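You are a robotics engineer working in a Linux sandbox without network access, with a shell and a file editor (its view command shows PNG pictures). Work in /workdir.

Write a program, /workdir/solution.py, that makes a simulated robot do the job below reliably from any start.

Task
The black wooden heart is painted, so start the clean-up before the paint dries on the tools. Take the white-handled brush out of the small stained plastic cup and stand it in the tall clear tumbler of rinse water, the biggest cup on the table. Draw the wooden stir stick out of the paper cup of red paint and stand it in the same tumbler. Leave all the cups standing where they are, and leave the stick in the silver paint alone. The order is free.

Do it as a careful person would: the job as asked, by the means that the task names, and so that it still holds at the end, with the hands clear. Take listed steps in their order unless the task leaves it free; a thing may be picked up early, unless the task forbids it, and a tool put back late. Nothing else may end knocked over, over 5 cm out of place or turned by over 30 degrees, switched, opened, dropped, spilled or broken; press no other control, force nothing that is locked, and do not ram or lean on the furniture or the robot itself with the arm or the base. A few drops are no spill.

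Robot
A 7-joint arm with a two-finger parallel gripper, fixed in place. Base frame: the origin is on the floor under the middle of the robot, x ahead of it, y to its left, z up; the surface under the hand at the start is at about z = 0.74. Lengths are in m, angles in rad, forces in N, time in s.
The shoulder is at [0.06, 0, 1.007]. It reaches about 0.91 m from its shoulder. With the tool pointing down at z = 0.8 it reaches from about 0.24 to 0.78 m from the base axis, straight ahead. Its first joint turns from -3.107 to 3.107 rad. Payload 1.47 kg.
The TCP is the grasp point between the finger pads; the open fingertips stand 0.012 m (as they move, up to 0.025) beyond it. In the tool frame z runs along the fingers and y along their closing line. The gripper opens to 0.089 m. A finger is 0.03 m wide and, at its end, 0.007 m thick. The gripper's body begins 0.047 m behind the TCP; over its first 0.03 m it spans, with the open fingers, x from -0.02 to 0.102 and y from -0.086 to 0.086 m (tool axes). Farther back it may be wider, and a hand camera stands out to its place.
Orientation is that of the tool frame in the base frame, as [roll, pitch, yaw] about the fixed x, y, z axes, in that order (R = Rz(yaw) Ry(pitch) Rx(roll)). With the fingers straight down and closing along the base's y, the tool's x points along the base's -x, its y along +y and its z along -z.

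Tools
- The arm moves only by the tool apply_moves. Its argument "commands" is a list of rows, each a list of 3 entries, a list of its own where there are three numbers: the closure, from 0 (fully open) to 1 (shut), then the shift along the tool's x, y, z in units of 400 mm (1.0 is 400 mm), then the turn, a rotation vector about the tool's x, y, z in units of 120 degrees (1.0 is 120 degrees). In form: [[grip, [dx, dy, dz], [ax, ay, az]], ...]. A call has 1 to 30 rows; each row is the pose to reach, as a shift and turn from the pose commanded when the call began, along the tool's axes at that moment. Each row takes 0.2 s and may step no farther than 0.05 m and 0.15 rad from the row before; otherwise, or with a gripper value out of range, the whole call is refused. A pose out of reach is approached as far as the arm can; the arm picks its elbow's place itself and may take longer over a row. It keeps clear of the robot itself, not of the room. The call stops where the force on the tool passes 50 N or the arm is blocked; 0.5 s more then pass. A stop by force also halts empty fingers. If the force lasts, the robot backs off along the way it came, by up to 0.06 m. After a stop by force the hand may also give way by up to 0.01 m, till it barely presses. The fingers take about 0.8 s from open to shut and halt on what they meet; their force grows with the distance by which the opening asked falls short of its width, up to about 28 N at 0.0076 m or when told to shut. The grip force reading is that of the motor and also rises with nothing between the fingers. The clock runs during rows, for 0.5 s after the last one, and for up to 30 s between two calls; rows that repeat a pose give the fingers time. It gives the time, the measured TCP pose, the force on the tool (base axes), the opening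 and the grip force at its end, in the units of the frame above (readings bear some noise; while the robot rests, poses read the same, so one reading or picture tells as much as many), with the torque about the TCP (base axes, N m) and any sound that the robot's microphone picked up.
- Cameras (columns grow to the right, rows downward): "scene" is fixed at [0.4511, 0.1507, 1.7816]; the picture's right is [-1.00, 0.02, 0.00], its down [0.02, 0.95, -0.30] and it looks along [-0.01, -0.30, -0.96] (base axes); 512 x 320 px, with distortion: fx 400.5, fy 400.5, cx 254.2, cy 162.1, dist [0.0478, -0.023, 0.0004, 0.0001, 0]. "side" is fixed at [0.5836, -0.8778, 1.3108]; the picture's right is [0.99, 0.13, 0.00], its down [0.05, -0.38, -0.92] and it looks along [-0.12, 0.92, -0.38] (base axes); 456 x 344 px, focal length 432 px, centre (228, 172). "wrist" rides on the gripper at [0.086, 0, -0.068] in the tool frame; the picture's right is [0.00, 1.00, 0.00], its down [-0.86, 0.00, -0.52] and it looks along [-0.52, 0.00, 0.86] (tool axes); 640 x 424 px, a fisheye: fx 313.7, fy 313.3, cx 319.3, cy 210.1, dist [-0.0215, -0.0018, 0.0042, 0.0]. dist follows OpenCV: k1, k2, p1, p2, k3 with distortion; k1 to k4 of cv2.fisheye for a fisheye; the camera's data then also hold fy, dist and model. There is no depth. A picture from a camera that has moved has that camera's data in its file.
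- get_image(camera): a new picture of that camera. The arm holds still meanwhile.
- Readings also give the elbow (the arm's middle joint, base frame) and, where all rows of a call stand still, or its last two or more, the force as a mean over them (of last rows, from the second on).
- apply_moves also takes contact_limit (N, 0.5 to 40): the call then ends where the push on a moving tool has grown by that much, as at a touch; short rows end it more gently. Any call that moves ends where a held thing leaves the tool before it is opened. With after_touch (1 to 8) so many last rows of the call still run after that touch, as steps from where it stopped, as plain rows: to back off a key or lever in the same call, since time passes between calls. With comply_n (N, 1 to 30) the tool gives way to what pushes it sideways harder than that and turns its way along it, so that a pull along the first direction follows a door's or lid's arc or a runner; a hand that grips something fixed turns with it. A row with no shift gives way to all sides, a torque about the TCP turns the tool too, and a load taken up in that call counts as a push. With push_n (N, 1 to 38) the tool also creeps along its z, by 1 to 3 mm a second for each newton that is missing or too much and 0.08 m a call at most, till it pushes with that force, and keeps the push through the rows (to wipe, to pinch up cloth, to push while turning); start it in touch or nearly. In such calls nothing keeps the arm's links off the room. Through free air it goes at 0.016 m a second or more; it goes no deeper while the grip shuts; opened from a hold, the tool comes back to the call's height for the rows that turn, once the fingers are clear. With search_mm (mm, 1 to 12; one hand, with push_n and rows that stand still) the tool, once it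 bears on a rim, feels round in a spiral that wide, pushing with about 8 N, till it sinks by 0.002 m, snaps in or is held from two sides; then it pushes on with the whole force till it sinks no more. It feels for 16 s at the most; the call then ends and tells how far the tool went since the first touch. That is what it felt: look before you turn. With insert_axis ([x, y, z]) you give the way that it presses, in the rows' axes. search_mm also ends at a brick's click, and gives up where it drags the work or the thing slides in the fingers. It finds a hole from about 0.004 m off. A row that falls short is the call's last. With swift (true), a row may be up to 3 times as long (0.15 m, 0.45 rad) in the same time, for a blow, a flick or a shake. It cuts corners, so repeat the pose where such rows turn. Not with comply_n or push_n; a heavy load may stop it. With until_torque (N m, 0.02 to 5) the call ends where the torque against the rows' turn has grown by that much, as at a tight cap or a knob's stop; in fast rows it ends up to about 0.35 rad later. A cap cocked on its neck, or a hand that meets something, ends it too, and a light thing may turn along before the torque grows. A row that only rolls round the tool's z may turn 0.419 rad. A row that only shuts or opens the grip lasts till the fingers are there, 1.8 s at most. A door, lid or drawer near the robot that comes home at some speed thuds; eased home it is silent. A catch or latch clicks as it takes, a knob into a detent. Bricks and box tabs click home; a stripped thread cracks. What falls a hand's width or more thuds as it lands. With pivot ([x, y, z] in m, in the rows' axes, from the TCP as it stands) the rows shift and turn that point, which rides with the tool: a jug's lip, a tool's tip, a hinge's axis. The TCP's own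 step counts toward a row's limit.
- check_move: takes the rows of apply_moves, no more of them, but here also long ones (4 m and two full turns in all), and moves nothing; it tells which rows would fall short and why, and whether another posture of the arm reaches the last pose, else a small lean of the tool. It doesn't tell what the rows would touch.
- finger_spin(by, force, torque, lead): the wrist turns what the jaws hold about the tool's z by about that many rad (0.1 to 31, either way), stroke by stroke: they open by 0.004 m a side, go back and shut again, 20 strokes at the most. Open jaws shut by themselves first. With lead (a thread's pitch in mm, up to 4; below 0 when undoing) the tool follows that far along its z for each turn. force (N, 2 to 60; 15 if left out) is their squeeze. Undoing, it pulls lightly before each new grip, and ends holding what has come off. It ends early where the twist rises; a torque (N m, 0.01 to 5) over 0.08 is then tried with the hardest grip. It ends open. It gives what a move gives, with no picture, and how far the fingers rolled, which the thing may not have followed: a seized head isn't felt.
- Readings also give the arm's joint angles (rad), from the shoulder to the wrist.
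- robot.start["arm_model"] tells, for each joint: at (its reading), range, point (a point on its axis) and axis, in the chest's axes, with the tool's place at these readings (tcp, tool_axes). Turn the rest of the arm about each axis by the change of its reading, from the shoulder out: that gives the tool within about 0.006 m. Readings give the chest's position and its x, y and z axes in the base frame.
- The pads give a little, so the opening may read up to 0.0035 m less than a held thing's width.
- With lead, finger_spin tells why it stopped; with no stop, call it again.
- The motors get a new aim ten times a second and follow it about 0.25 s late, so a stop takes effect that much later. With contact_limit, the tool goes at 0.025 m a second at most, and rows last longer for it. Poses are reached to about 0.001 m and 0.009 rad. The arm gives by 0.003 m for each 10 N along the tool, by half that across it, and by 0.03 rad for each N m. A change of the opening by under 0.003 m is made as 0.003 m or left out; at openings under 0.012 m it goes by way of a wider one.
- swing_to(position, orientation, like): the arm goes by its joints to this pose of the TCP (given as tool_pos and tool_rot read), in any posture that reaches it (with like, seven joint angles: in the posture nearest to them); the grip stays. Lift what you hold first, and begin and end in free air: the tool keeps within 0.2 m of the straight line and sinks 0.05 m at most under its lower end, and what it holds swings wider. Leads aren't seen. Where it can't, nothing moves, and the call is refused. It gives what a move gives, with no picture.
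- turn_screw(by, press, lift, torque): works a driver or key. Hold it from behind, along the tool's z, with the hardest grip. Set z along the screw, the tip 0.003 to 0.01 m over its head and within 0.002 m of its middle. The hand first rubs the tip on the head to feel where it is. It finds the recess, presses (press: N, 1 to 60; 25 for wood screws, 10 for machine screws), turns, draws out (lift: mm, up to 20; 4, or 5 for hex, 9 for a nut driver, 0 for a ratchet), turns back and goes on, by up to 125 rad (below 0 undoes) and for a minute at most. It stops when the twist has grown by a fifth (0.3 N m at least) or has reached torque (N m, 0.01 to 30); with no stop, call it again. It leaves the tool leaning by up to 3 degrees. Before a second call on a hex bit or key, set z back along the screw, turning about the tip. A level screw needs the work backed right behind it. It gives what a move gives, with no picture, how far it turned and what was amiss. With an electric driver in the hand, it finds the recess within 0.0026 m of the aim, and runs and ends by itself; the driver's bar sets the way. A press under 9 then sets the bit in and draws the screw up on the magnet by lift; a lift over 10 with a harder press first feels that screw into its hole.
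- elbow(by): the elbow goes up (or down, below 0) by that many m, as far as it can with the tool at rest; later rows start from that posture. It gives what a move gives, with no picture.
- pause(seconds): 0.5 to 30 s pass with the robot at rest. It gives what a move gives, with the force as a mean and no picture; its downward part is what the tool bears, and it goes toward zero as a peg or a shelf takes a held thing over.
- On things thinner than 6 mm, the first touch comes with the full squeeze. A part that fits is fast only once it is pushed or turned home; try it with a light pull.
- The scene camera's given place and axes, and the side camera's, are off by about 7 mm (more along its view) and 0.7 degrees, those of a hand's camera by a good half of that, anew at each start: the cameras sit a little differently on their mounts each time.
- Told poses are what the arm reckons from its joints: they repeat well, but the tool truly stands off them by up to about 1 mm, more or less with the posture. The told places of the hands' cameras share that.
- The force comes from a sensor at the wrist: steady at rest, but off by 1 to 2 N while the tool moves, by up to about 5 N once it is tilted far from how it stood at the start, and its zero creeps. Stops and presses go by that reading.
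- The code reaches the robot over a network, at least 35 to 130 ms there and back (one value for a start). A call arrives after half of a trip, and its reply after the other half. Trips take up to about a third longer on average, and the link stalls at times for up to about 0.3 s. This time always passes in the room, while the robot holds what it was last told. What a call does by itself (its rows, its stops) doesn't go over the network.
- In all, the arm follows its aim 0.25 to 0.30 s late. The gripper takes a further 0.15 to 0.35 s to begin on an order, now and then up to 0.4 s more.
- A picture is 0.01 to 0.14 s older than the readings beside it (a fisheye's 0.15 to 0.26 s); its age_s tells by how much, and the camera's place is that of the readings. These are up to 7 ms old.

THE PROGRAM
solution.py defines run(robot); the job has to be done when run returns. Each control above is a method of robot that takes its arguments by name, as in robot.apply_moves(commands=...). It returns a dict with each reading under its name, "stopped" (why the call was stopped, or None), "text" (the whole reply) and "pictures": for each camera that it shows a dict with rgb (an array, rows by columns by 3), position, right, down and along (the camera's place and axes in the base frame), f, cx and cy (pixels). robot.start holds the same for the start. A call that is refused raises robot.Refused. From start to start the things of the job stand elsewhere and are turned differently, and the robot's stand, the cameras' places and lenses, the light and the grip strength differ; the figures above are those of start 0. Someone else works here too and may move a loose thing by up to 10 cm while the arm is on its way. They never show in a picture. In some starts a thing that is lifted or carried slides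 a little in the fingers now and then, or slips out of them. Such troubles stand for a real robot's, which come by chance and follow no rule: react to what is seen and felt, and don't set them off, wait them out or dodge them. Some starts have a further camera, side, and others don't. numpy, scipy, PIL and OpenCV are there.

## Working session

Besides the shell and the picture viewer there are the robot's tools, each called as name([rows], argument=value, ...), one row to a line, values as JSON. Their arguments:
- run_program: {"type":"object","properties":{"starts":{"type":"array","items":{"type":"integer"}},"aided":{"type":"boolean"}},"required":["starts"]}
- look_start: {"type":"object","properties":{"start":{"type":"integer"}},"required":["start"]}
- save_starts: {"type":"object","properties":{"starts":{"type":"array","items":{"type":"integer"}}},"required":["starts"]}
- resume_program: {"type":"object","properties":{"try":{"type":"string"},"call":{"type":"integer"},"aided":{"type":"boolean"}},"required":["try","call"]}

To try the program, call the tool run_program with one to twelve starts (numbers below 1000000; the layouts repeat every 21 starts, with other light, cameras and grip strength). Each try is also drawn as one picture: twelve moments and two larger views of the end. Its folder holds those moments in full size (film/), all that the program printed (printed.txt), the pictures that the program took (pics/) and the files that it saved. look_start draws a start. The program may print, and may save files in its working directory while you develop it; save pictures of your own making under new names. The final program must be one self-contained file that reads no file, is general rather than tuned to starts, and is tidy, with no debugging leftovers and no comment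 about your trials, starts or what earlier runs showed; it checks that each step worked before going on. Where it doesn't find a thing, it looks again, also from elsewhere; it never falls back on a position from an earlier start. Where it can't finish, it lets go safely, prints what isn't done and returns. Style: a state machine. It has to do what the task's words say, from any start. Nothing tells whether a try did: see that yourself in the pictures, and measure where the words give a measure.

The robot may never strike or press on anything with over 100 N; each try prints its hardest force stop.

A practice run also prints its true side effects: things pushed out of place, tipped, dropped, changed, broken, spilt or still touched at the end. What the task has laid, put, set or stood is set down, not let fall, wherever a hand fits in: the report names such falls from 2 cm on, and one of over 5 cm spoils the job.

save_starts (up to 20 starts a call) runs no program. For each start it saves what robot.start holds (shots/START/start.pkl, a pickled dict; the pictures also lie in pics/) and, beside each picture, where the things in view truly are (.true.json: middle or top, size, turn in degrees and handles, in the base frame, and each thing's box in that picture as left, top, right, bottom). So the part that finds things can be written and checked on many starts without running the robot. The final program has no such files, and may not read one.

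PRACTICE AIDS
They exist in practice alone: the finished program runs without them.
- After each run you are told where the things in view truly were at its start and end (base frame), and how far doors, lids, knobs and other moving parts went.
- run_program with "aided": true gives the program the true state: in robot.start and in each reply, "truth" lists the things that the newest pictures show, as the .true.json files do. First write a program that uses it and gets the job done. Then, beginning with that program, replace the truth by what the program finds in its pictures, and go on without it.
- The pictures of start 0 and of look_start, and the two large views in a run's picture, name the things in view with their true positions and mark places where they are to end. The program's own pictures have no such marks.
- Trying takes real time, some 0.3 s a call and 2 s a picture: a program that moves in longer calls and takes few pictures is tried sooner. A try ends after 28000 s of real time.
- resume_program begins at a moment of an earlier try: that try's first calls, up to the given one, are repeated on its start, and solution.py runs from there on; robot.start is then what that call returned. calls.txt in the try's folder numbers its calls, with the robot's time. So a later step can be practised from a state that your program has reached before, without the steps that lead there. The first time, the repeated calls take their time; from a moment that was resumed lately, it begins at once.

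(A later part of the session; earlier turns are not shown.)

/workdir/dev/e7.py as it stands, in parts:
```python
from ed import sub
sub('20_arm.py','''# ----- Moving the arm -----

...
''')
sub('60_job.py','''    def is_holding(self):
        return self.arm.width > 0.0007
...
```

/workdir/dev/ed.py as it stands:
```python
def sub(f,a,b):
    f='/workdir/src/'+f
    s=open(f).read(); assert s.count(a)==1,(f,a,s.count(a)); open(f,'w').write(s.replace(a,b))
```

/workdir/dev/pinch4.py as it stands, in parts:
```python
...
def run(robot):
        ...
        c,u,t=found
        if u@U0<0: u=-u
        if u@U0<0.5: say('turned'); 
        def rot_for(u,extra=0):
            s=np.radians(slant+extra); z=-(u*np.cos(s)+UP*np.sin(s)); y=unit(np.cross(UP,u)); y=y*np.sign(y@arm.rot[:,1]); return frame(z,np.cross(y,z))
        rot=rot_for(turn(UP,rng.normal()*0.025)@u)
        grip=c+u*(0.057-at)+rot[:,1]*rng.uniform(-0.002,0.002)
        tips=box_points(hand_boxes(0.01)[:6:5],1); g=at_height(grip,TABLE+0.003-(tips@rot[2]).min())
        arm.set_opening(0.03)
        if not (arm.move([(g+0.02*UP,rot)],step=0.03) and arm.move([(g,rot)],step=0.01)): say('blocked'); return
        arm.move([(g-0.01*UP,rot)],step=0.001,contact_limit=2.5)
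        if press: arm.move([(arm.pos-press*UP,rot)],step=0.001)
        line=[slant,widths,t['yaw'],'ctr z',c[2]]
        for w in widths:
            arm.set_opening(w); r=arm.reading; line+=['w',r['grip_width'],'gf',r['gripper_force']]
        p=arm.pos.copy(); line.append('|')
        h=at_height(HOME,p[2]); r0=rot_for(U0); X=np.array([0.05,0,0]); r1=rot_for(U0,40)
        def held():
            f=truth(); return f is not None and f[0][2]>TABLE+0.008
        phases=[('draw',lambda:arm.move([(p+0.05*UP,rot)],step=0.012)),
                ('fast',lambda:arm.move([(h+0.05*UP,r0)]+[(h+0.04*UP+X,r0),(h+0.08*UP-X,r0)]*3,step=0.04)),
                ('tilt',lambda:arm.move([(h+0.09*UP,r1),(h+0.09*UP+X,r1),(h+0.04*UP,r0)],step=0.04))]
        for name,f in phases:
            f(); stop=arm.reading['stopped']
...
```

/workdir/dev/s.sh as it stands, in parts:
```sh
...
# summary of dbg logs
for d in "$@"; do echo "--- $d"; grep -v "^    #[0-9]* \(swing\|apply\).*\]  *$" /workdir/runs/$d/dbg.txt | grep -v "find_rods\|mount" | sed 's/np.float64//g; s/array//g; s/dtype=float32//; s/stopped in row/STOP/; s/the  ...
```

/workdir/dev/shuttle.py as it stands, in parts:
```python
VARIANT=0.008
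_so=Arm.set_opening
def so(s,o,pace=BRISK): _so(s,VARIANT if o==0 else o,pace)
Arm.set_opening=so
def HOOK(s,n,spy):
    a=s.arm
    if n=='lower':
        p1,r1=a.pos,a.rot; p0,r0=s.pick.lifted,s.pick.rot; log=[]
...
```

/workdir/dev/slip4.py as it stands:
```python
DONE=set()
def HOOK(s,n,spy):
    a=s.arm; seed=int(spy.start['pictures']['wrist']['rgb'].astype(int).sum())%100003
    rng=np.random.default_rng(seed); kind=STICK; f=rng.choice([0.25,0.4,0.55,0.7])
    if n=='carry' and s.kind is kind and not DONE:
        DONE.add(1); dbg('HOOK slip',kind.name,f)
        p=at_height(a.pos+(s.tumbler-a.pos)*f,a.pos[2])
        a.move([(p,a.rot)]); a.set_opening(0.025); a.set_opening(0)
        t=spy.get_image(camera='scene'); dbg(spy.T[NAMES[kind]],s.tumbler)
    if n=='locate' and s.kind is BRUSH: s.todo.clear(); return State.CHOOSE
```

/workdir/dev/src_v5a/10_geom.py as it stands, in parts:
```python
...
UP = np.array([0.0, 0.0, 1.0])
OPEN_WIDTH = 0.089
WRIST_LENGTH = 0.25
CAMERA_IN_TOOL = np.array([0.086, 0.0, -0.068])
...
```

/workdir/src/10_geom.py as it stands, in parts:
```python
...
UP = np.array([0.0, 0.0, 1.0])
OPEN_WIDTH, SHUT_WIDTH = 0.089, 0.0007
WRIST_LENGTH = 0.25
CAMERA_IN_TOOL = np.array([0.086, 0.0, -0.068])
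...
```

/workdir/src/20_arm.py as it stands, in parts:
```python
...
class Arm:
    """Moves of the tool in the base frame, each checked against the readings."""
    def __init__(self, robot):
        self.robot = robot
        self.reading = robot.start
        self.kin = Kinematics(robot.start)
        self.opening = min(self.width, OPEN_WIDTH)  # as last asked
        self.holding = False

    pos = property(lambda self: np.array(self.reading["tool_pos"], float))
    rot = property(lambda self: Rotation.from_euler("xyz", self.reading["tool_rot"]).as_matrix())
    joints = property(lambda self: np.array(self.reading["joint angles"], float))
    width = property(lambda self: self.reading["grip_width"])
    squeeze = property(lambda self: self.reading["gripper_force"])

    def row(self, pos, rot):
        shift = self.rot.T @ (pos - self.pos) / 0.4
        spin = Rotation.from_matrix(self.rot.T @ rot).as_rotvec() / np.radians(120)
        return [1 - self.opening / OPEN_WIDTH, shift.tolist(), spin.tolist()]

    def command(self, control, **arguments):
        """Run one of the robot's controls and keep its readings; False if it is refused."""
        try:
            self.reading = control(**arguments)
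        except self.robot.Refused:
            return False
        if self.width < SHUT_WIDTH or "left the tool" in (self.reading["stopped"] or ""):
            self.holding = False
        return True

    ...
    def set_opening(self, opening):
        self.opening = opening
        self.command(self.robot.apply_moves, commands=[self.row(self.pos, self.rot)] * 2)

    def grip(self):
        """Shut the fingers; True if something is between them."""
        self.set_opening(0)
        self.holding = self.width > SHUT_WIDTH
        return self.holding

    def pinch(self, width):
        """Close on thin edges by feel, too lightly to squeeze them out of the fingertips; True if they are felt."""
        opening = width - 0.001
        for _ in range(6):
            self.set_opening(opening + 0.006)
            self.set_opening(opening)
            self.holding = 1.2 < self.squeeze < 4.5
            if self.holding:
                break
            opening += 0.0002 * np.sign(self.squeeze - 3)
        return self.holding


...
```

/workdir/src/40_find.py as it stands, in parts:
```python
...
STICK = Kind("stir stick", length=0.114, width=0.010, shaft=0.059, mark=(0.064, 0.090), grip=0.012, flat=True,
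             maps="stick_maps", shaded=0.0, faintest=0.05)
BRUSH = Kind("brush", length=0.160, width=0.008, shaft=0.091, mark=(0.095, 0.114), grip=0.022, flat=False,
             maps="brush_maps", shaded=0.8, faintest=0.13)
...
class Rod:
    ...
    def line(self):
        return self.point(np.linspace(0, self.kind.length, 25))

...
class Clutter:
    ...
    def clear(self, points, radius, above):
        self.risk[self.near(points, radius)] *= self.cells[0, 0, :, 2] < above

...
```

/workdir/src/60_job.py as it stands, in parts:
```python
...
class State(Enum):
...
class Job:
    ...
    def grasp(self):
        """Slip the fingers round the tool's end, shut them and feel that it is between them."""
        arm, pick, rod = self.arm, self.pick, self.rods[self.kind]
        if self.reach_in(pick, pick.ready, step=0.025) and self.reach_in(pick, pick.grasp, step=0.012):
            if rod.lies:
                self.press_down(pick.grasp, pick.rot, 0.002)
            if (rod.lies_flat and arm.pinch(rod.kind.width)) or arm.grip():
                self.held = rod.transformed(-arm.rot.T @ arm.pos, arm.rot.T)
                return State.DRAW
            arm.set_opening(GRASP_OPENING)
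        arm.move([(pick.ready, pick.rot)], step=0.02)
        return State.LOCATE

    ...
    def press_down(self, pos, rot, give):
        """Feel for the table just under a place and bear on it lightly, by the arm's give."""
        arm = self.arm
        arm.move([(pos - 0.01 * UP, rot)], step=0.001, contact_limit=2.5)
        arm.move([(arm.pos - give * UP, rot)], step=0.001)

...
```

```bash
cd /workdir && for s in 159 163 156 152 162 164; do echo "--- $s"; sed -n '/HOOK/,$p' runs/051_start$s/dbg.txt | grep -v "find_tumblers\|follow_tumbler\|'brush'\|find_rods\|swing\|== survey\|== locate\|== confirm" | sed 's/np.float64//g; s/array//g; s/dtype=float32//; s/stopped in row/STOP/; s/the force on the tool changed by as much as was asked.*/touch/; s/  */ /g' | sed -E 's/\] \[[-0-9., ]*\] /] /' | awk '/== grasp/{g=1} g||/pick z|==|name/' | cut -c1-150 ; done | head -230
```

```text
--- 159
{'name': 'red stir stick', 'centre': [0.456, -0.182, 0.741], 'size': [0.01, 0.002, 0.114], 'yaw': 9.0, 'tilt': 90, 'foot_top_z': [0.74, 0.742]} [ 0.35
== approach stir stick 89.3
 pick z [-0.0793 0.5138 -0.8542] x [ 0.1304 -0.8442 -0.5199] slant 60.0
== grasp stir stick 104.9
 #58 apply 105.9 [0.4642, -0.2418, 0.8149] 0.0361 gf 0.0 [0.1, 0.2, 0.1] 
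 #59 apply 108.8 [0.4608, -0.215, 0.7713] 0.0361 gf 0.0 [0.1, 0.1, 0.3] 
 #60 apply 110.6 [0.4611, -0.2159, 0.7688] 0.0361 gf 0.0 [0.2, -0.1, 0.9] STOP 6: touch
 #61 apply 111.8 [0.4614, -0.2159, 0.7687] 0.0365 gf 0.1 [-0.5, 0.9, 5.0] 
 #62 apply 113.5 [0.4618, -0.2171, 0.7695] 0.0156 gf 1.5 [-0.6, -0.5, 5.8] 
 #63 apply 116.2 [0.4611, -0.2166, 0.7694] 0.0167 gf 0.1 [-1.7, -0.7, 4.3] STOP 2: the held thing left the tool; the commanded pose is now the measure
 #64 apply 117.4 [0.4608, -0.2167, 0.7694] 0.0148 gf 0.1 [0.1, 0.1, 0.3] 
 #65 apply 118.9 [0.4608, -0.2167, 0.7694] 0.0095 gf 1.3 [0.1, 0.1, 0.3] 
== draw stir stick 118.9
 #66 apply 120.9 [0.4613, -0.2138, 0.8474] 0.0095 gf 0.4 [0.2, 0.0, 0.1] 
 #67 apply 123.2 [0.4056, -0.1895, 1.0513] 0.0095 gf 0.3 [0.2, -0.1, 0.3] 
== carry stir stick 123.2
 #69 apply 128.2 [0.3793, -0.0651, 1.0521] 0.0091 gf 0.1 [-0.5, 0.3, 0.0] 
 inhand middle true [-0.0864 0.0026 0.2513] est [-0.0111 -0.0003 0.0475]
 place z [-0.307 -0.5343 -0.7876] x [-0.3958 -0.6809 0.6162] axis [-0.1873 -0.3244 0.9272] foot [0.0044 0.0077 0.02 ]
== lower stir stick 128.2
 #71 apply 130.3 [0.3545, -0.0962, 0.966] 0.0091 gf 0.0 [-0.4, 0.2, 0.2] 
 inhand middle true [-0.1052 -0.0041 0.1411] est [-0.0111 -0.0003 0.0475]
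 #73 apply 134.8 [0.3567, -0.0971, 0.8854] 0.0091 gf 0.0 [-0.4, 0.0, 0.4] 
 #74 apply 138.4 [0.3552, -0.0962, 0.8562] 0.0091 gf 0.0 [-0.3, 0.0, 0.2] 
 inhand middle true [-0.0372 -0.0036 0.0549] est [-0.0111 -0.0003 0.0475]
== release stir stick 138.4
 #76 apply 140.2 [0.3555, -0.0966, 0.8566] 0.0224 gf 0.1 [-0.6, 0.0, 0.1] 
 #77 apply 142.0 [0.3553, -0.0965, 0.9178] 0.0224 gf 0.1 [-0.5, 0.1, 0.1] 
 #78 apply 143.4 [0.3548, -0.0965, 1.0098] 0.0224 gf 0.1 [-0.5, 0.0, -0.1] 
 #79 apply 145.3 [0.355, -0.0966, 1.0091] 0.0889 gf 0.0 [-0.3, 0.0, -0.1] 
 find_standing 2.3s ('stir stick', '0.74 mid [ 0.358 -0.102 0.785] ax [ 0.36 -0.49 0.8 ] err [ 0.0018 -0.0005 -0.0047]')
== choose brush 153.9
== choose 153.9
--- 163
{'name': 'red stir stick', 'centre': [0.37, -0.251, 0.741], 'size': [0.01, 0.002, 0.114], 'yaw': -25.0, 'tilt': 90, 'foot_top_z': [0.74, 0.742]} [ 0.3
== approach stir stick 88.6
 pick z [ 0.1773 0.3811 -0.9074] x [-0.3828 -0.8227 -0.4203] slant 65.0
== grasp stir stick 105.6
 #58 apply 107.0 [0.3465, -0.2993, 0.8169] 0.036 gf 0.1 [0.4, -1.5, -0.3] 
 #59 apply 109.7 [0.3555, -0.2801, 0.7722] 0.036 gf 0.1 [0.5, -1.7, 0.1] 
 #60 apply 111.5 [0.3553, -0.2806, 0.7688] 0.036 gf 0.1 [0.6, -1.5, 0.3] STOP 6: touch
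 #61 apply 112.8 [0.3553, -0.2805, 0.7688] 0.0363 gf 0.7 [-0.3, 0.1, 5.4] 
 #62 apply 114.7 [0.3554, -0.2817, 0.7695] 0.0149 gf 0.9 [-1.4, -0.8, 8.1] 
 #63 apply 116.8 [0.3566, -0.2819, 0.7696] 0.0167 gf 3.1 [0.2, -1.4, 6.5] 
== draw stir stick 116.8
 #64 apply 117.4 [0.3551, -0.2809, 0.7695] 0.0096 gf 2.1 [0.7, -2.3, 1.3] STOP 1: the held thing left the tool; the commanded pose is now the measured
 #65 apply 119.9 [0.3547, -0.2804, 1.0103] 0.0096 gf 1.9 [0.7, -1.4, -0.4] 
 #66 apply 121.9 [0.3548, -0.2806, 1.0104] 0.0883 gf 0.1 [0.7, -1.6, -0.2] 
 find_standing 2.1s ('stir stick', None)
 find_rod 7.7s ('stir stick', '0.72 mid [ 0.406 -0.244 0.74 ] ax [-0.08 -1. -0.05] err [ 0.0006 0.0001 -0.0008]')
 find_rod 3.6s ('stir stick', '0.83 mid [ 0.405 -0.243 0.738] ax [-0.08 -1. 0. ] err [-0.0005 0.0007 -0.003 ]')
== approach stir stick 164.0
 #91 apply 173.4 [0.3985, -0.3223, 1.01] 0.0363 gf 0.0 [0.6, -4.6, -1.6] 
 #92 apply 180.1 [0.3981, -0.3211, 0.8629] 0.036 gf 0.1 [0.6, -4.8, -1.3] 
 #93 apply 183.8 [0.399, -0.3217, 0.7878] 0.036 gf 0.1 [0.8, -4.7, -1.2] 
 find_shift 0.1s (([0.001, 0.004, 0. ], ), (0.6931065022945403))
 pick z [ 0.0724 0.9027 -0.4241] x [0.0339 0.4227 0.9056] slant 25.0
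== grasp stir stick 183.8
 #95 apply 184.9 [0.3989, -0.3215, 0.7878] 0.036 gf 0.0 [1.0, -4.6, -1.6] 
 #96 apply 187.6 [0.4021, -0.2761, 0.768] 0.036 gf 0.0 [0.8, -4.6, -1.4] 
 #97 apply 189.4 [0.4021, -0.2759, 0.7645] 0.036 gf 0.0 [0.5, -4.5, -0.7] STOP 6: touch
 #98 apply 190.7 [0.4022, -0.2758, 0.7645] 0.0363 gf 1.3 [-0.2, -4.4, 3.7] 
 #99 apply 192.9 [0.4037, -0.2771, 0.7649] 0.0143 gf 0.0 [1.4, -5.5, 3.5] 
 #100 apply 194.3 [0.4018, -0.2766, 0.7648] 0.0096 gf 1.3 [-1.6, -5.0, 4.4] 
== draw stir stick 194.3
 #101 apply 196.4 [0.4028, -0.2754, 0.8394] 0.0096 gf 1.2 [0.5, -4.4, -1.8] 
 #102 apply 198.7 [0.3539, -0.2432, 1.0528] 0.0096 gf 1.0 [0.8, -4.7, -1.4] 
== carry stir stick 198.7
 #104 apply 204.4 [0.3508, -0.1515, 1.0522] 0.0096 gf 1.0 [0.0, 0.1, 0.0] 
 inhand middle true [-0.0064 -0.0002 0.0402] est [-0.0101 0.0008 0.0416]
 place z [-0.1926 0.0049 -0.9813] x [ 0.9813 0.0023 -0.1926] axis [-0.2419 -0. 0.9703] foot [0.0029 0. 0.012 ]
== lower stir stick 204.4
 #106 apply 206.2 [0.3289, -0.1531, 0.9631] 0.0096 gf 1.1 [-0.2, 0.2, 0.1] 
 inhand middle true [-0.0064 0.0001 0.0401] est [-0.0101 0.0008 0.0416]
 #108 apply 210.9 [0.328, -0.1524, 0.8746] 0.0096 gf 0.9 [0.1, 0.0, 0.1] 
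 #109 apply 214.6 [0.328, -0.1523, 0.846] 0.0096 gf 1.0 [0.1, 0.2, 0.1] 
 inhand middle true [-0.0076 -0.0001 0.0402] est [-0.0101 0.0008 0.0416]
== release stir stick 214.6
 #111 apply 216.4 [0.328, -0.1523, 0.846] 0.0217 gf 0.1 [0.1, 0.1, 0.1] 
 #112 apply 218.1 [0.3277, -0.1525, 0.9061] 0.0217 gf 0.1 [-0.1, 0.1, 0.0] 
 #113 apply 219.7 [0.3284, -0.1523, 1.0098] 0.0217 gf 0.0 [0.0, 0.3, 0.1] 
 #114 apply 221.8 [0.3284, -0.1524, 1.0097] 0.0887 gf 0.1 [0.0, 0.2, 0.0] 
 find_standing 2.1s ('stir stick', '0.64 mid [ 0.306 -0.153 0.794] ax [-0.42 0.03 0.91] err [ 0.0001 -0.0008 -0.0021]')
== choose brush 228.6
== choose 228.6
--- 156
{'name': 'red stir stick', 'centre': [0.379, -0.162, 0.741], 'size': [0.01, 0.002, 0.114], 'yaw': -170.0, 'tilt': 90, 'foot_top_z': [0.74, 0.742]} [ 0
== approach stir stick 92.6
 pick z [-0.1591 0.8907 -0.4258] x [-0.0749 0.4191 0.9048] slant 25.0
== grasp stir stick 111.6
 #61 apply 112.5 [0.3926, -0.2366, 0.7883] 0.0356 gf 0.0 [0.3, -0.2, -0.8] 
 #62 apply 115.1 [0.3854, -0.1916, 0.7662] 0.0356 gf 0.0 [0.2, -0.3, -0.6] 
 #63 apply 116.8 [0.3858, -0.1919, 0.7643] 0.0356 gf 0.3 [0.6, -0.2, -0.2] STOP 5: touch
 #64 apply 118.0 [0.3858, -0.1921, 0.7641] 0.0356 gf 0.0 [-0.6, 0.1, 5.1] 
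 #65 apply 119.8 [0.3857, -0.1931, 0.7643] 0.0152 gf 1.3 [0.1, -1.3, 5.8] 
 #66 apply 121.2 [0.3857, -0.1932, 0.7642] 0.0096 gf 2.7 [-0.3, -1.1, 5.4] 
== draw stir stick 121.2
 #67 apply 123.2 [0.3844, -0.1913, 0.8407] 0.0096 gf 2.5 [0.6, -0.1, -0.7] 
 #68 apply 125.4 [0.3313, -0.1653, 1.0513] 0.0096 gf 2.1 [0.4, -0.3, -0.6] 
== carry stir stick 125.4
 #70 apply 131.2 [0.2951, -0.0625, 1.0519] 0.0096 gf 2.6 [0.0, 0.0, 0.3] 
 inhand middle true [-0.0079 -0.0006 0.039 ] est [-0.0046 -0.0004 0.0401]
 place z [-0.1888 -0. -0.982 ] x [ 0.982 -0. -0.1888] axis [-0.2419 0. 0.9703] foot [0.0109 0. 0.012 ]
== lower stir stick 131.2
 #72 apply 132.8 [0.2733, -0.0623, 0.9629] 0.0096 gf 2.7 [-0.1, -0.3, 0.7] 
 inhand middle true [-0.008 -0.0002 0.0391] est [-0.0046 -0.0004 0.0401]
 #74 apply 137.5 [0.2744, -0.0621, 0.8741] 0.0096 gf 2.3 [-0.1, -0.6, 0.7] 
 #75 apply 141.1 [0.2736, -0.0621, 0.8458] 0.0096 gf 2.6 [0.2, -0.6, 0.6] 
 inhand middle true [-0.0074 -0.0003 0.0389] est [-0.0046 -0.0004 0.0401]
== release stir stick 141.1
 #77 apply 142.7 [0.2738, -0.0622, 0.846] 0.0216 gf 0.0 [0.3, -0.6, 0.6] 
 #78 apply 144.3 [0.2739, -0.0621, 0.9058] 0.0216 gf 0.0 [0.1, -0.3, 0.8] 
 #79 apply 145.7 [0.2742, -0.063, 1.0101] 0.0216 gf 0.0 [0.0, -0.5, 0.8] 
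 #80 apply 147.8 [0.2742, -0.063, 1.01] 0.0884 gf 0.2 [0.1, -0.4, 0.7] 
 find_standing 2.3s ('stir stick', '0.65 mid [ 0.251 -0.061 0.8 ] ax [-0.4 0.02 0.92] err [-0. 0.0003 0.0027]')
== choose brush 154.8
== choose 154.8
--- 152
{'name': 'red stir stick', 'centre': [0.458, -0.26, 0.741], 'size': [0.01, 0.002, 0.114], 'yaw': 154.0, 'tilt': 90, 'foot_top_z': [0.74, 0.742]} [ 0.3
== approach stir stick 86.0
 pick z [ 0.179 0.384 -0.9058] x [0.3827 0.821 0.4236] slant 66.0
== drag stir stick 86.0
== approach stir stick 125.0
 pick z [ 0.2947 0.6728 -0.6785] x [0.2722 0.6215 0.7346] slant 45.0
== grasp stir stick 142.6
 #76 apply 143.5 [0.4711, -0.3389, 0.8043] 0.0355 gf 0.0 [0.3, 0.2, -0.3] 
 #77 apply 146.1 [0.4865, -0.3046, 0.7712] 0.0355 gf 0.1 [0.1, 0.4, -0.4] 
 #78 apply 147.8 [0.4865, -0.3049, 0.7677] 0.0355 gf 0.1 [0.5, 0.4, 0.3] STOP 6: touch
 #79 apply 149.0 [0.4866, -0.305, 0.7676] 0.0355 gf 0.0 [-1.1, 1.5, 4.7] 
 #80 apply 151.0 [0.486, -0.3063, 0.7681] 0.0147 gf 1.1 [-0.5, 0.0, 5.1] 
 #81 apply 152.4 [0.4858, -0.3062, 0.768] 0.0096 gf 0.9 [-1.3, 0.3, 5.0] 
 #82 apply 154.2 [0.4856, -0.3063, 0.7681] 0.0144 gf 0.2 [0.0, 0.2, 0.5] 
 #83 apply 155.8 [0.4856, -0.3063, 0.7681] 0.0096 gf 1.7 [0.3, 0.4, 0.0] 
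== draw stir stick 155.8
 #84 apply 157.8 [0.4879, -0.3012, 0.8437] 0.0096 gf 0.8 [0.4, 0.2, -0.5] 
 #85 apply 160.0 [0.437, -0.2707, 1.0512] 0.0096 gf 0.8 [0.3, 0.3, -0.3] 
== carry stir stick 160.0
 #87 apply 164.5 [0.4108, -0.1909, 1.0531] 0.0096 gf 1.6 [-0.3, 0.4, 0.0] 
 inhand middle true [0.0015 0.0005 0.0406] est [ 0.0052 -0.0001 0.042 ]
 place z [-0.1937 -0.3372 -0.9213] x [ 0.4614 0.7974 -0.3889] axis [-0.1873 -0.3244 0.9272] foot [0.0084 0.0146 0.02 ]
== lower stir stick 164.5
 #89 apply 166.2 [0.3866, -0.2303, 0.9625] 0.0096 gf 1.1 [0.0, 0.1, 0.3] 
 inhand middle true [ 0.0014 -0.0001 0.0412] est [ 0.0052 -0.0001 0.042 ]
 #91 apply 170.8 [0.3847, -0.2365, 0.8814] 0.0096 gf 1.4 [0.1, -0.1, 0.3] 
 #92 apply 174.2 [0.3837, -0.2355, 0.8537] 0.0096 gf 1.4 [-0.1, 0.3, 0.2] 
 inhand middle true [0.0004 0.0002 0.0408] est [ 0.0052 -0.0001 0.042 ]
== release stir stick 174.2
 #94 apply 175.8 [0.3838, -0.2355, 0.8538] 0.0216 gf 0.1 [0.0, 0.5, 0.2] 
 #95 apply 177.4 [0.3842, -0.235, 0.9132] 0.0216 gf 0.0 [-0.2, 0.1, -0.2] 
 #96 apply 178.8 [0.3839, -0.2359, 1.0108] 0.0216 gf 0.2 [0.1, -0.1, -0.3] 
 #97 apply 180.5 [0.384, -0.236, 1.0107] 0.0888 gf 0.0 [0.0, -0.1, -0.3] 
 find_standing 2.2s ('stir stick', '0.73 mid [ 0.384 -0.242 0.791] ax [-0.29 -0.57 0.77] err [0.0026 0.0026 0.001 ]')
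== choose brush 186.3
== choose 186.3
--- 162
{'name': 'red stir stick', 'centre': [0.515, -0.214, 0.741], 'size': [0.01, 0.002, 0.114], 'yaw': -14.0, 'tilt': 90, 'foot_top_z': [0.74, 0.742]} [ 0.
== approach stir stick 86.7
 pick z [ 0.209 0.807 -0.5524] x [0.1385 0.5347 0.8336] slant 35.0
== grasp stir stick 104.7
 #58 apply 105.5 [0.4957, -0.2867, 0.7965] 0.0364 gf 0.0 [0.3, 0.7, 1.6] 
 #59 apply 108.1 [0.5063, -0.2465, 0.7694] 0.0364 gf 0.1 [0.6, 1.0, 1.8] 
 #60 apply 110.2 [0.5058, -0.247, 0.7655] 0.0364 gf 0.2 [0.4, 0.9, 2.4] STOP 8: touch
 #61 apply 111.3 [0.506, -0.2469, 0.7656] 0.036 gf 0.0 [1.3, 1.3, 5.7] 
 #62 apply 112.9 [0.5049, -0.2475, 0.7659] 0.0157 gf 1.9 [-1.3, 0.5, 7.9] 
 #63 apply 114.8 [0.5055, -0.2477, 0.766] 0.0095 gf 0.5 [-1.2, 0.7, 8.8] 
 #64 apply 116.7 [0.5054, -0.2477, 0.7662] 0.0143 gf 0.0 [0.3, 1.0, 2.1] 
 #65 apply 118.0 [0.5054, -0.2477, 0.7661] 0.0095 gf 1.2 [0.6, 0.8, 1.7] 
 #66 apply 119.2 [0.5054, -0.2477, 0.7662] 0.0143 gf 0.1 [0.4, 0.8, 1.7] 
 #67 apply 120.6 [0.5054, -0.2477, 0.7661] 0.0095 gf 1.3 [0.5, 0.7, 1.5] 
== draw stir stick 120.6
 #68 apply 122.6 [0.506, -0.2438, 0.8416] 0.0095 gf 0.9 [0.5, 0.7, 1.5] 
 #69 apply 124.8 [0.4519, -0.2182, 1.0517] 0.0095 gf 1.0 [0.6, 1.0, 1.5] 
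== carry stir stick 124.8
 #71 apply 128.9 [0.4413, -0.1027, 1.0521] 0.0095 gf 0.8 [-0.2, -0.1, -0.6] 
 inhand middle true [-0.0015 0.0003 0.0427] est [-0.0048 0.0003 0.0443]
 place z [-0.1173 -0.1972 -0.9733] x [ 0.4849 0.844 -0.2294] axis [-0.1873 -0.3244 0.9272] foot [0.0084 0.0146 0.012 ]
== lower stir stick 128.9
 #73 apply 130.5 [0.4292, -0.1257, 0.9641] 0.0095 gf 1.0 [-0.3, -0.6, -0.2] 
 inhand middle true [-0.0014 -0.0006 0.0426] est [-0.0048 0.0003 0.0443]
 #75 apply 135.1 [0.4298, -0.1247, 0.8743] 0.0095 gf 1.5 [-0.4, -0.4, -0.2] 
 #76 apply 138.4 [0.4305, -0.1249, 0.8475] 0.0095 gf 1.3 [-0.2, -0.4, -0.2] 
 inhand middle true [-0.0022 -0.0006 0.0431] est [-0.0048 0.0003 0.0443]
== release stir stick 138.4
 #78 apply 140.0 [0.4304, -0.1249, 0.8475] 0.0217 gf 0.1 [-0.4, -0.4, -0.5] 
 #79 apply 141.6 [0.4298, -0.1243, 0.9079] 0.0217 gf 0.1 [-0.2, -0.6, -0.3] 
 #80 apply 143.0 [0.4307, -0.1251, 1.0098] 0.0217 gf 0.0 [-0.2, -0.7, -0.6] 
 #81 apply 145.0 [0.4307, -0.125, 1.0096] 0.0889 gf 0.0 [-0.2, -0.4, -0.3] 
 find_standing 2.2s ('stir stick', '0.74 mid [ 0.424 -0.136 0.786] ax [-0.35 -0.51 0.78] err [ 0.0007 -0.0013 -0.0043]')
== choose brush 150.7
== choose 150.7
--- 164
{'name': 'red stir stick', 'centre': [0.407, -0.422, 0.741], 'size': [0.01, 0.002, 0.114], 'yaw': -51.0, 'tilt': 90, 'foot_top_z': [0.74, 0.742]} [ 0.
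== approach stir stick 89.9
 pick z [ 0.2929 0.2306 -0.9279] x [0.7291 0.5739 0.3728] slant 70.0
== grasp stir stick 105.8
 #58 apply 106.7 [0.3668, -0.4532, 0.8185] 0.036 gf 0.0 [0.0, -0.2, -0.1] 
 #59 apply 109.5 [0.3821, -0.4422, 0.7718] 0.036 gf 0.1 [0.4, -0.7, 0.0] 
 #60 apply 111.6 [0.3818, -0.4418, 0.7682] 0.036 gf 0.0 [0.0, -0.6, 0.1] STOP 7: touch
 #61 apply 112.8 [0.3819, -0.442, 0.7682] 0.036 gf 0.2 [-0.9, 1.2, 4.0] 
 #62 apply 115.1 [0.382, -0.4434, 0.7689] 0.0149 gf 0.0 [0.1, -0.5, 5.3] 
 #63 apply 117.0 [0.3822, -0.4438, 0.7688] 0.0096 gf 3.3 [0.2, -1.5, 5.4] 
== draw stir stick 117.0
 #64 apply 119.0 [0.3827, -0.4386, 0.8443] 0.0096 gf 3.7 [0.1, -0.4, -0.6] 
 #65 apply 121.2 [0.3452, -0.3958, 1.0516] 0.0096 gf 3.3 [0.3, -0.2, -0.2] 
== carry stir stick 121.2
 #67 apply 126.6 [0.4056, -0.5208, 1.0534] 0.0096 gf 3.5 [0.2, 0.1, -0.3] 
 inhand middle true [ 0.0207 -0.0017 0.0386] est [ 0.021 -0.0021 0.0388]
 place z [ 0.0004 -0.7438 -0.6684] x [ 0.001 0.6684 -0.7438] axis [-0. -0.3746 0.9272] foot [-0.004 0.0099 0.034 ]
== lower stir stick 126.6
 #69 apply 129.0 [0.4027, -0.6181, 0.9628] 0.0096 gf 3.7 [0.3, 0.0, -0.4] 
 inhand middle true [ 0.0203 -0.0008 0.0384] est [ 0.021 -0.0021 0.0388]
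 #71 apply 132.9 [0.4068, -0.6203, 0.8965] 0.0096 gf 3.9 [0.0, 0.0, -0.3] 
 #72 apply 136.5 [0.4057, -0.6211, 0.8679] 0.0096 gf 3.7 [-0.2, 0.1, 0.0] 
 inhand middle true [ 0.0205 -0.001 0.0384] est [ 0.021 -0.0021 0.0388]
== release stir stick 136.5
 #74 apply 138.3 [0.4059, -0.621, 0.868] 0.022 gf 0.1 [-0.1, 0.1, 0.1] 
 #75 apply 139.9 [0.4053, -0.6213, 0.9276] 0.022 gf 0.0 [0.0, 0.3, -0.3] 
 #76 apply 141.1 [0.4055, -0.6203, 1.0102] 0.022 gf 0.0 [-0.4, -0.3, -0.1] 
 #77 apply 142.8 [0.4057, -0.6203, 1.0106] 0.0888 gf 0.0 [-0.1, 0.1, -0.2] 
 find_standing 2.2s ('stir stick', '0.76 mid [ 0.406 -0.626 0.787] ax [ 0.08 -0.6 0.8 ] err [-0.0006 0.002 -0.003 ]')
== choose brush 148.9
== choose 148.9
```

```bash
cd /workdir/dev && python3 - <<'E'
from ed import sub
sub('20_arm.py','''        self.holding = False

    pos''','''
    pos''')
sub('20_arm.py','''        if self.width < SHUT_WIDTH or "left the tool" in (self.reading["stopped"] or ""):
            self.holding = False
''','')
sub('20_arm.py','''["gripper_force"])
''','''["gripper_force"])
    holding = property(lambda self: self.width > 0.0007 and self.squeeze > 0.25)
''')
sub('10_geom.py','OPEN_WIDTH, SHUT_WIDTH = 0.089, 0.0007\n','OPEN_WIDTH = 0.089\n')
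sub('20_arm.py','''        self.holding = self.width > SHUT_WIDTH
''','')
sub('20_arm.py','''        for _ in range(6):
            self.set_opening(opening + 0.006)
            self.set_opening(opening)
            self.holding = 1.2 < self.squeeze < 4.5
            if self.holding:
                break
            opening += 0.0002 * np.sign(self.squeeze - 3)
        return self.holding
''','''        for _ in range(10):
            self.set_opening(opening + 0.006)
            self.set_opening(opening)
            if self.width < width + 0.0005:
                if 1.7 < self.squeeze < 6:
                    return True
                opening += 0.00015 * np.sign(self.squeeze - 3)
        return False
''')
s=open('pinch4.py').read()
s=s.replace('''        for w in widths:
            arm.set_opening(w); r=arm.reading; line+=['w',r['grip_width'],'gf',r['gripper_force']]
''','''        so=Arm.set_opening
        def spy(o):
            so(arm,o)
            if o<0.012: line.append('%.2f:%.1f/%.1f/F%.0f'%(o*1000,arm.width*1000,arm.squeeze,arm.reading['ft_force'][2]))
        arm.set_opening=spy; line.append(arm.pinch(0.010)); del arm.set_opening
''').replace("arm.set_opening(0.03)\n","arm.set_opening(0.036)\n")
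s=s[:s.index('TRIALS=')]+"TRIALS=[(45,0.002,(),.024),(68,0.002,(),.024),(27,0.002,(),.024),(45,0.0005,(),.024),(68,0.0005,(),.024),(27,0.0005,(),.024)]*5\n"
s=s.replace("line=[slant,widths,t['yaw'],'ctr z',c[2]]","line=[slant,press]")
open('pinch5.py','w').write(s)
E
cd .. && tail -28 src/20_arm.py | head -20; python3 dev/build.py pinch5
```

```text
    def grip(self):
        """Shut the fingers; True if something is between them."""
        self.set_opening(0)
        return self.holding

    def pinch(self, width):
        """Close on thin edges by feel, too lightly to squeeze them out of the fingertips; True if they are felt."""
        opening = width - 0.001
        for _ in range(10):
            self.set_opening(opening + 0.006)
            self.set_opening(opening)
            if self.width < width + 0.0005:
                if 1.7 < self.squeeze < 6:
                    return True
                opening += 0.00015 * np.sign(self.squeeze - 3)
        return False


def between(start, poses, step, turn_step):
```

resume_program(try="043_start156", call=55, aided=true)

```text
start 156: the program ran to its end; ended at 866 s after 544 calls; force stops 0; side effects: none; picture: runs/052_start156/film.png
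truly, at the start (base frame, m): art brush middle [0.822, -0.017, 0.814], turned 179.0 degrees; rinse cup middle [0.266, -0.061, 0.795], turned 17.0 degrees; red stir stick middle [0.577, -0.104, 0.791], turned -20.0 degrees; gold paint flip lid middle [0.532, -0.304, 0.836], turned to -0.0 degrees (shut 0.0, open 150.0); gold paint cap middle [0.532, -0.304, 0.824], turned -1.0 degrees; pearl paint flip lid middle [0.557, -0.248, 0.836], turned to -0.0 degrees (shut 0.0, open 150.0); pearl paint cap middle [0.557, -0.248, 0.824], turned -5.0 degrees; gold paint bottle middle [0.532, -0.304, 0.784], turned -1.0 degrees; pearl paint bottle middle [0.557, -0.248, 0.784], turned -5.0 degrees
truly, at the end (base frame, m): art brush middle [0.822, -0.017, 0.814], turned 179.0 degrees; rinse cup middle [0.266, -0.061, 0.795], turned 17.0 degrees; red stir stick middle [0.39, -0.377, 0.741], turned -32.0 degrees; gold paint flip lid middle [0.532, -0.304, 0.836], turned to -0.0 degrees (shut 0.0, open 150.0); gold paint cap middle [0.532, -0.304, 0.824], turned -1.0 degrees; gold paint bottle middle [0.532, -0.304, 0.784], turned -1.0 degrees; pearl paint flip lid middle [0.557, -0.248, 0.836], turned to -0.0 degrees (shut 0.0, open 150.0); pearl paint cap middle [0.557, -0.248, 0.824], turned -5.0 degrees; pearl paint bottle middle [0.557, -0.248, 0.784], turned -5.0 degrees; portion cup middle [0.691, -0.449, 0.766], turned 157.0 degrees; portion cup middle [0.694, -0.321, 0.766], turned 161.0 degrees; red paint cup middle [0.585, -0.089, 0.768], turned -6.0 degrees; craft brush middle [0.448, -0.778, 0.744], turned 180.0 degrees; painted heart middle [0.747, -0.407, 0.795], turned -90.0 degrees; gold paint cup middle [0.647, -0.108, 0.768], turned -10.0 degrees
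truly, parts that move: gold paint flip lid turns from 0 (shut) to 150 (open) degrees: -0 at the start, -0 to -0 on the way, -0 at the end; pearl paint flip lid turns from 0 (shut) to 150 (open) degrees: -0 at the start, -0 to -0 on the way, -0 at the end
```

```bash
cd /workdir && sed 's/ 0.0096 / /g' runs/052_start156/dbg.txt | cut -c1-260
```

```text
45 0.002 9.00:9.6/8.3/F4 9.15:9.6/4.1/F-0 True | draw 3.6  fast 3.5  tilt 3.2  HELD
68 0.002 9.00:9.6/9.3/F6 9.15:9.6/0.2/F-0 9.00:9.6/0.7/F-0 8.85:9.6/1.8/F-0 True | draw 1.5  fast 1.6  tilt 1.4  HELD
27 0.002 9.00:9.6/4.6/F5 True | draw 4.8  fast 5.0  tilt 4.9  HELD
45 0.0005 9.00:9.6/1.9/F2 True | draw 1.6  fast 1.5  tilt 2.1  HELD
68 0.0005 9.00:9.6/2.3/F3 True | draw 2.4  fast 1.4  tilt 2.3  HELD
27 0.0005 9.00:9.6/3.7/F2 True | draw 3.5  fast 3.6  tilt 3.3  HELD
45 0.002 9.00:9.6/2.9/F5 True | draw 2.2  fast 2.8  tilt 2.2  HELD
68 0.002 9.00:9.6/3.0/F6 True | draw 3.3  fast 2.8  tilt 2.7  HELD
27 0.002 9.00:9.6/2.5/F4 True | draw 3.0  fast 2.9  tilt 3.6  HELD
45 0.0005 9.00:9.6/9.3/F2 9.15:9.6/3.9/F3 True | draw 3.2  fast 3.4  tilt 3.3  HELD
68 0.0005 9.00:9.6/3.1/F3 True | draw 3.5  fast 3.1  tilt 3.1  HELD
27 0.0005 9.00:9.6/3.7/F2 True | draw 3.7  fast 3.9  tilt 3.6  HELD
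45 0.002 9.00:9.6/2.6/F5 True | draw 3.3  fast 3.5  tilt 4.1  HELD
68 0.002 9.00:9.6/3.6/F7 True | draw 2.7  fast 2.8  tilt 2.5  HELD
27 0.002 9.00:9.6/2.8/F7 True | draw 2.4  fast 2.5  tilt 2.8  HELD
45 0.0005 9.00:9.6/4.3/F3 True | draw 4.6  fast 4.4  tilt 4.8  HELD
68 0.0005 9.00:9.6/9.7/F3 9.15:9.6/2.4/F3 True | draw 1.6  fast 2.2  tilt 2.4  HELD
27 0.0005 9.00:9.6/4.4/F2 True | draw 4.5  fast 4.7  tilt 4.2  HELD
45 0.002 9.00:9.6/6.4/F1 9.15:10.0/0.0/F-1 9.00:9.6/3.8/F-1 True | draw 3.7  fast 3.2  tilt 3.7  HELD
68 0.002 9.00:9.6/2.3/F6 True | draw 1.8  fast 1.8  tilt 1.9  HELD
27 0.002 9.00:9.6/27.6/F4 9.15:9.6/0.6/F-1 9.00:9.6/0.7/F-2 8.85:9.6/0.9/F-1 8.70:9.6/1.2/F-1 8.55:9.6/18.6/F-2 8.70:9.6/0.2/F-1 8.55:9.6/18.0/F-2 8.70:9.6/0.3/F-2 8.55:9.6/18.1/F-2 False | LOST in draw 0.0081 0.0 stopped in row 4: the held thing left the tool
45 0.0005 9.00:9.6/1.6/F2 8.85:9.6/2.2/F2 True | draw 2.1  fast 2.8  tilt 2.3  HELD
68 0.0005 9.00:9.6/1.8/F2 True | draw 2.0  fast 2.3  tilt 2.1  HELD
27 0.0005 9.00:9.6/3.5/F1 True | draw 3.0  fast 3.2  tilt 3.2  HELD
45 0.002 9.00:9.6/9.6/F4 9.15:9.6/3.1/F-1 True | draw 3.4  fast 3.1  tilt 3.4  HELD
68 0.002 9.00:9.6/3.3/F7 True | draw 2.9  fast 3.0  tilt 3.2  HELD
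27 0.002 9.00:9.6/9.6/F4 9.15:9.6/2.9/F-1 True | draw 2.2  fast 2.8  tilt 3.0  HELD
45 0.0005 9.00:9.6/5.3/F2 True | draw 5.7  fast 5.7  tilt 5.3  HELD
68 0.0005 9.00:9.6/0.0/F3 8.85:9.6/2.8/F2 True | draw 2.6  fast 2.1  tilt 2.3  HELD
27 0.0005 9.00:9.6/8.9/F2 9.15:9.6/4.1/F2 True | LOST in draw 0.0075 0.0 stopped in row 5: the held thing left the tool; the commande
```

```bash
cd /workdir/dev && python3 - <<'E'
from ed import sub
sub('60_job.py','self.press_down(pick.grasp, pick.rot, 0.002)','self.press_down(pick.grasp, pick.rot, 0.0005)')
s=open('slip4.py').read()
s=s.replace('kind=STICK','kind=BRUSH').replace("    if n=='locate' and s.kind is BRUSH: s.todo.clear(); return State.CHOOSE","    if n=='locate' and s.kind is STICK: s.todo.pop(0); return State.CHOOSE")
open('slip5.py','w').write(s)
E
cd .. && python3 dev/build.py shim slip4
```

```text
(no output)
```

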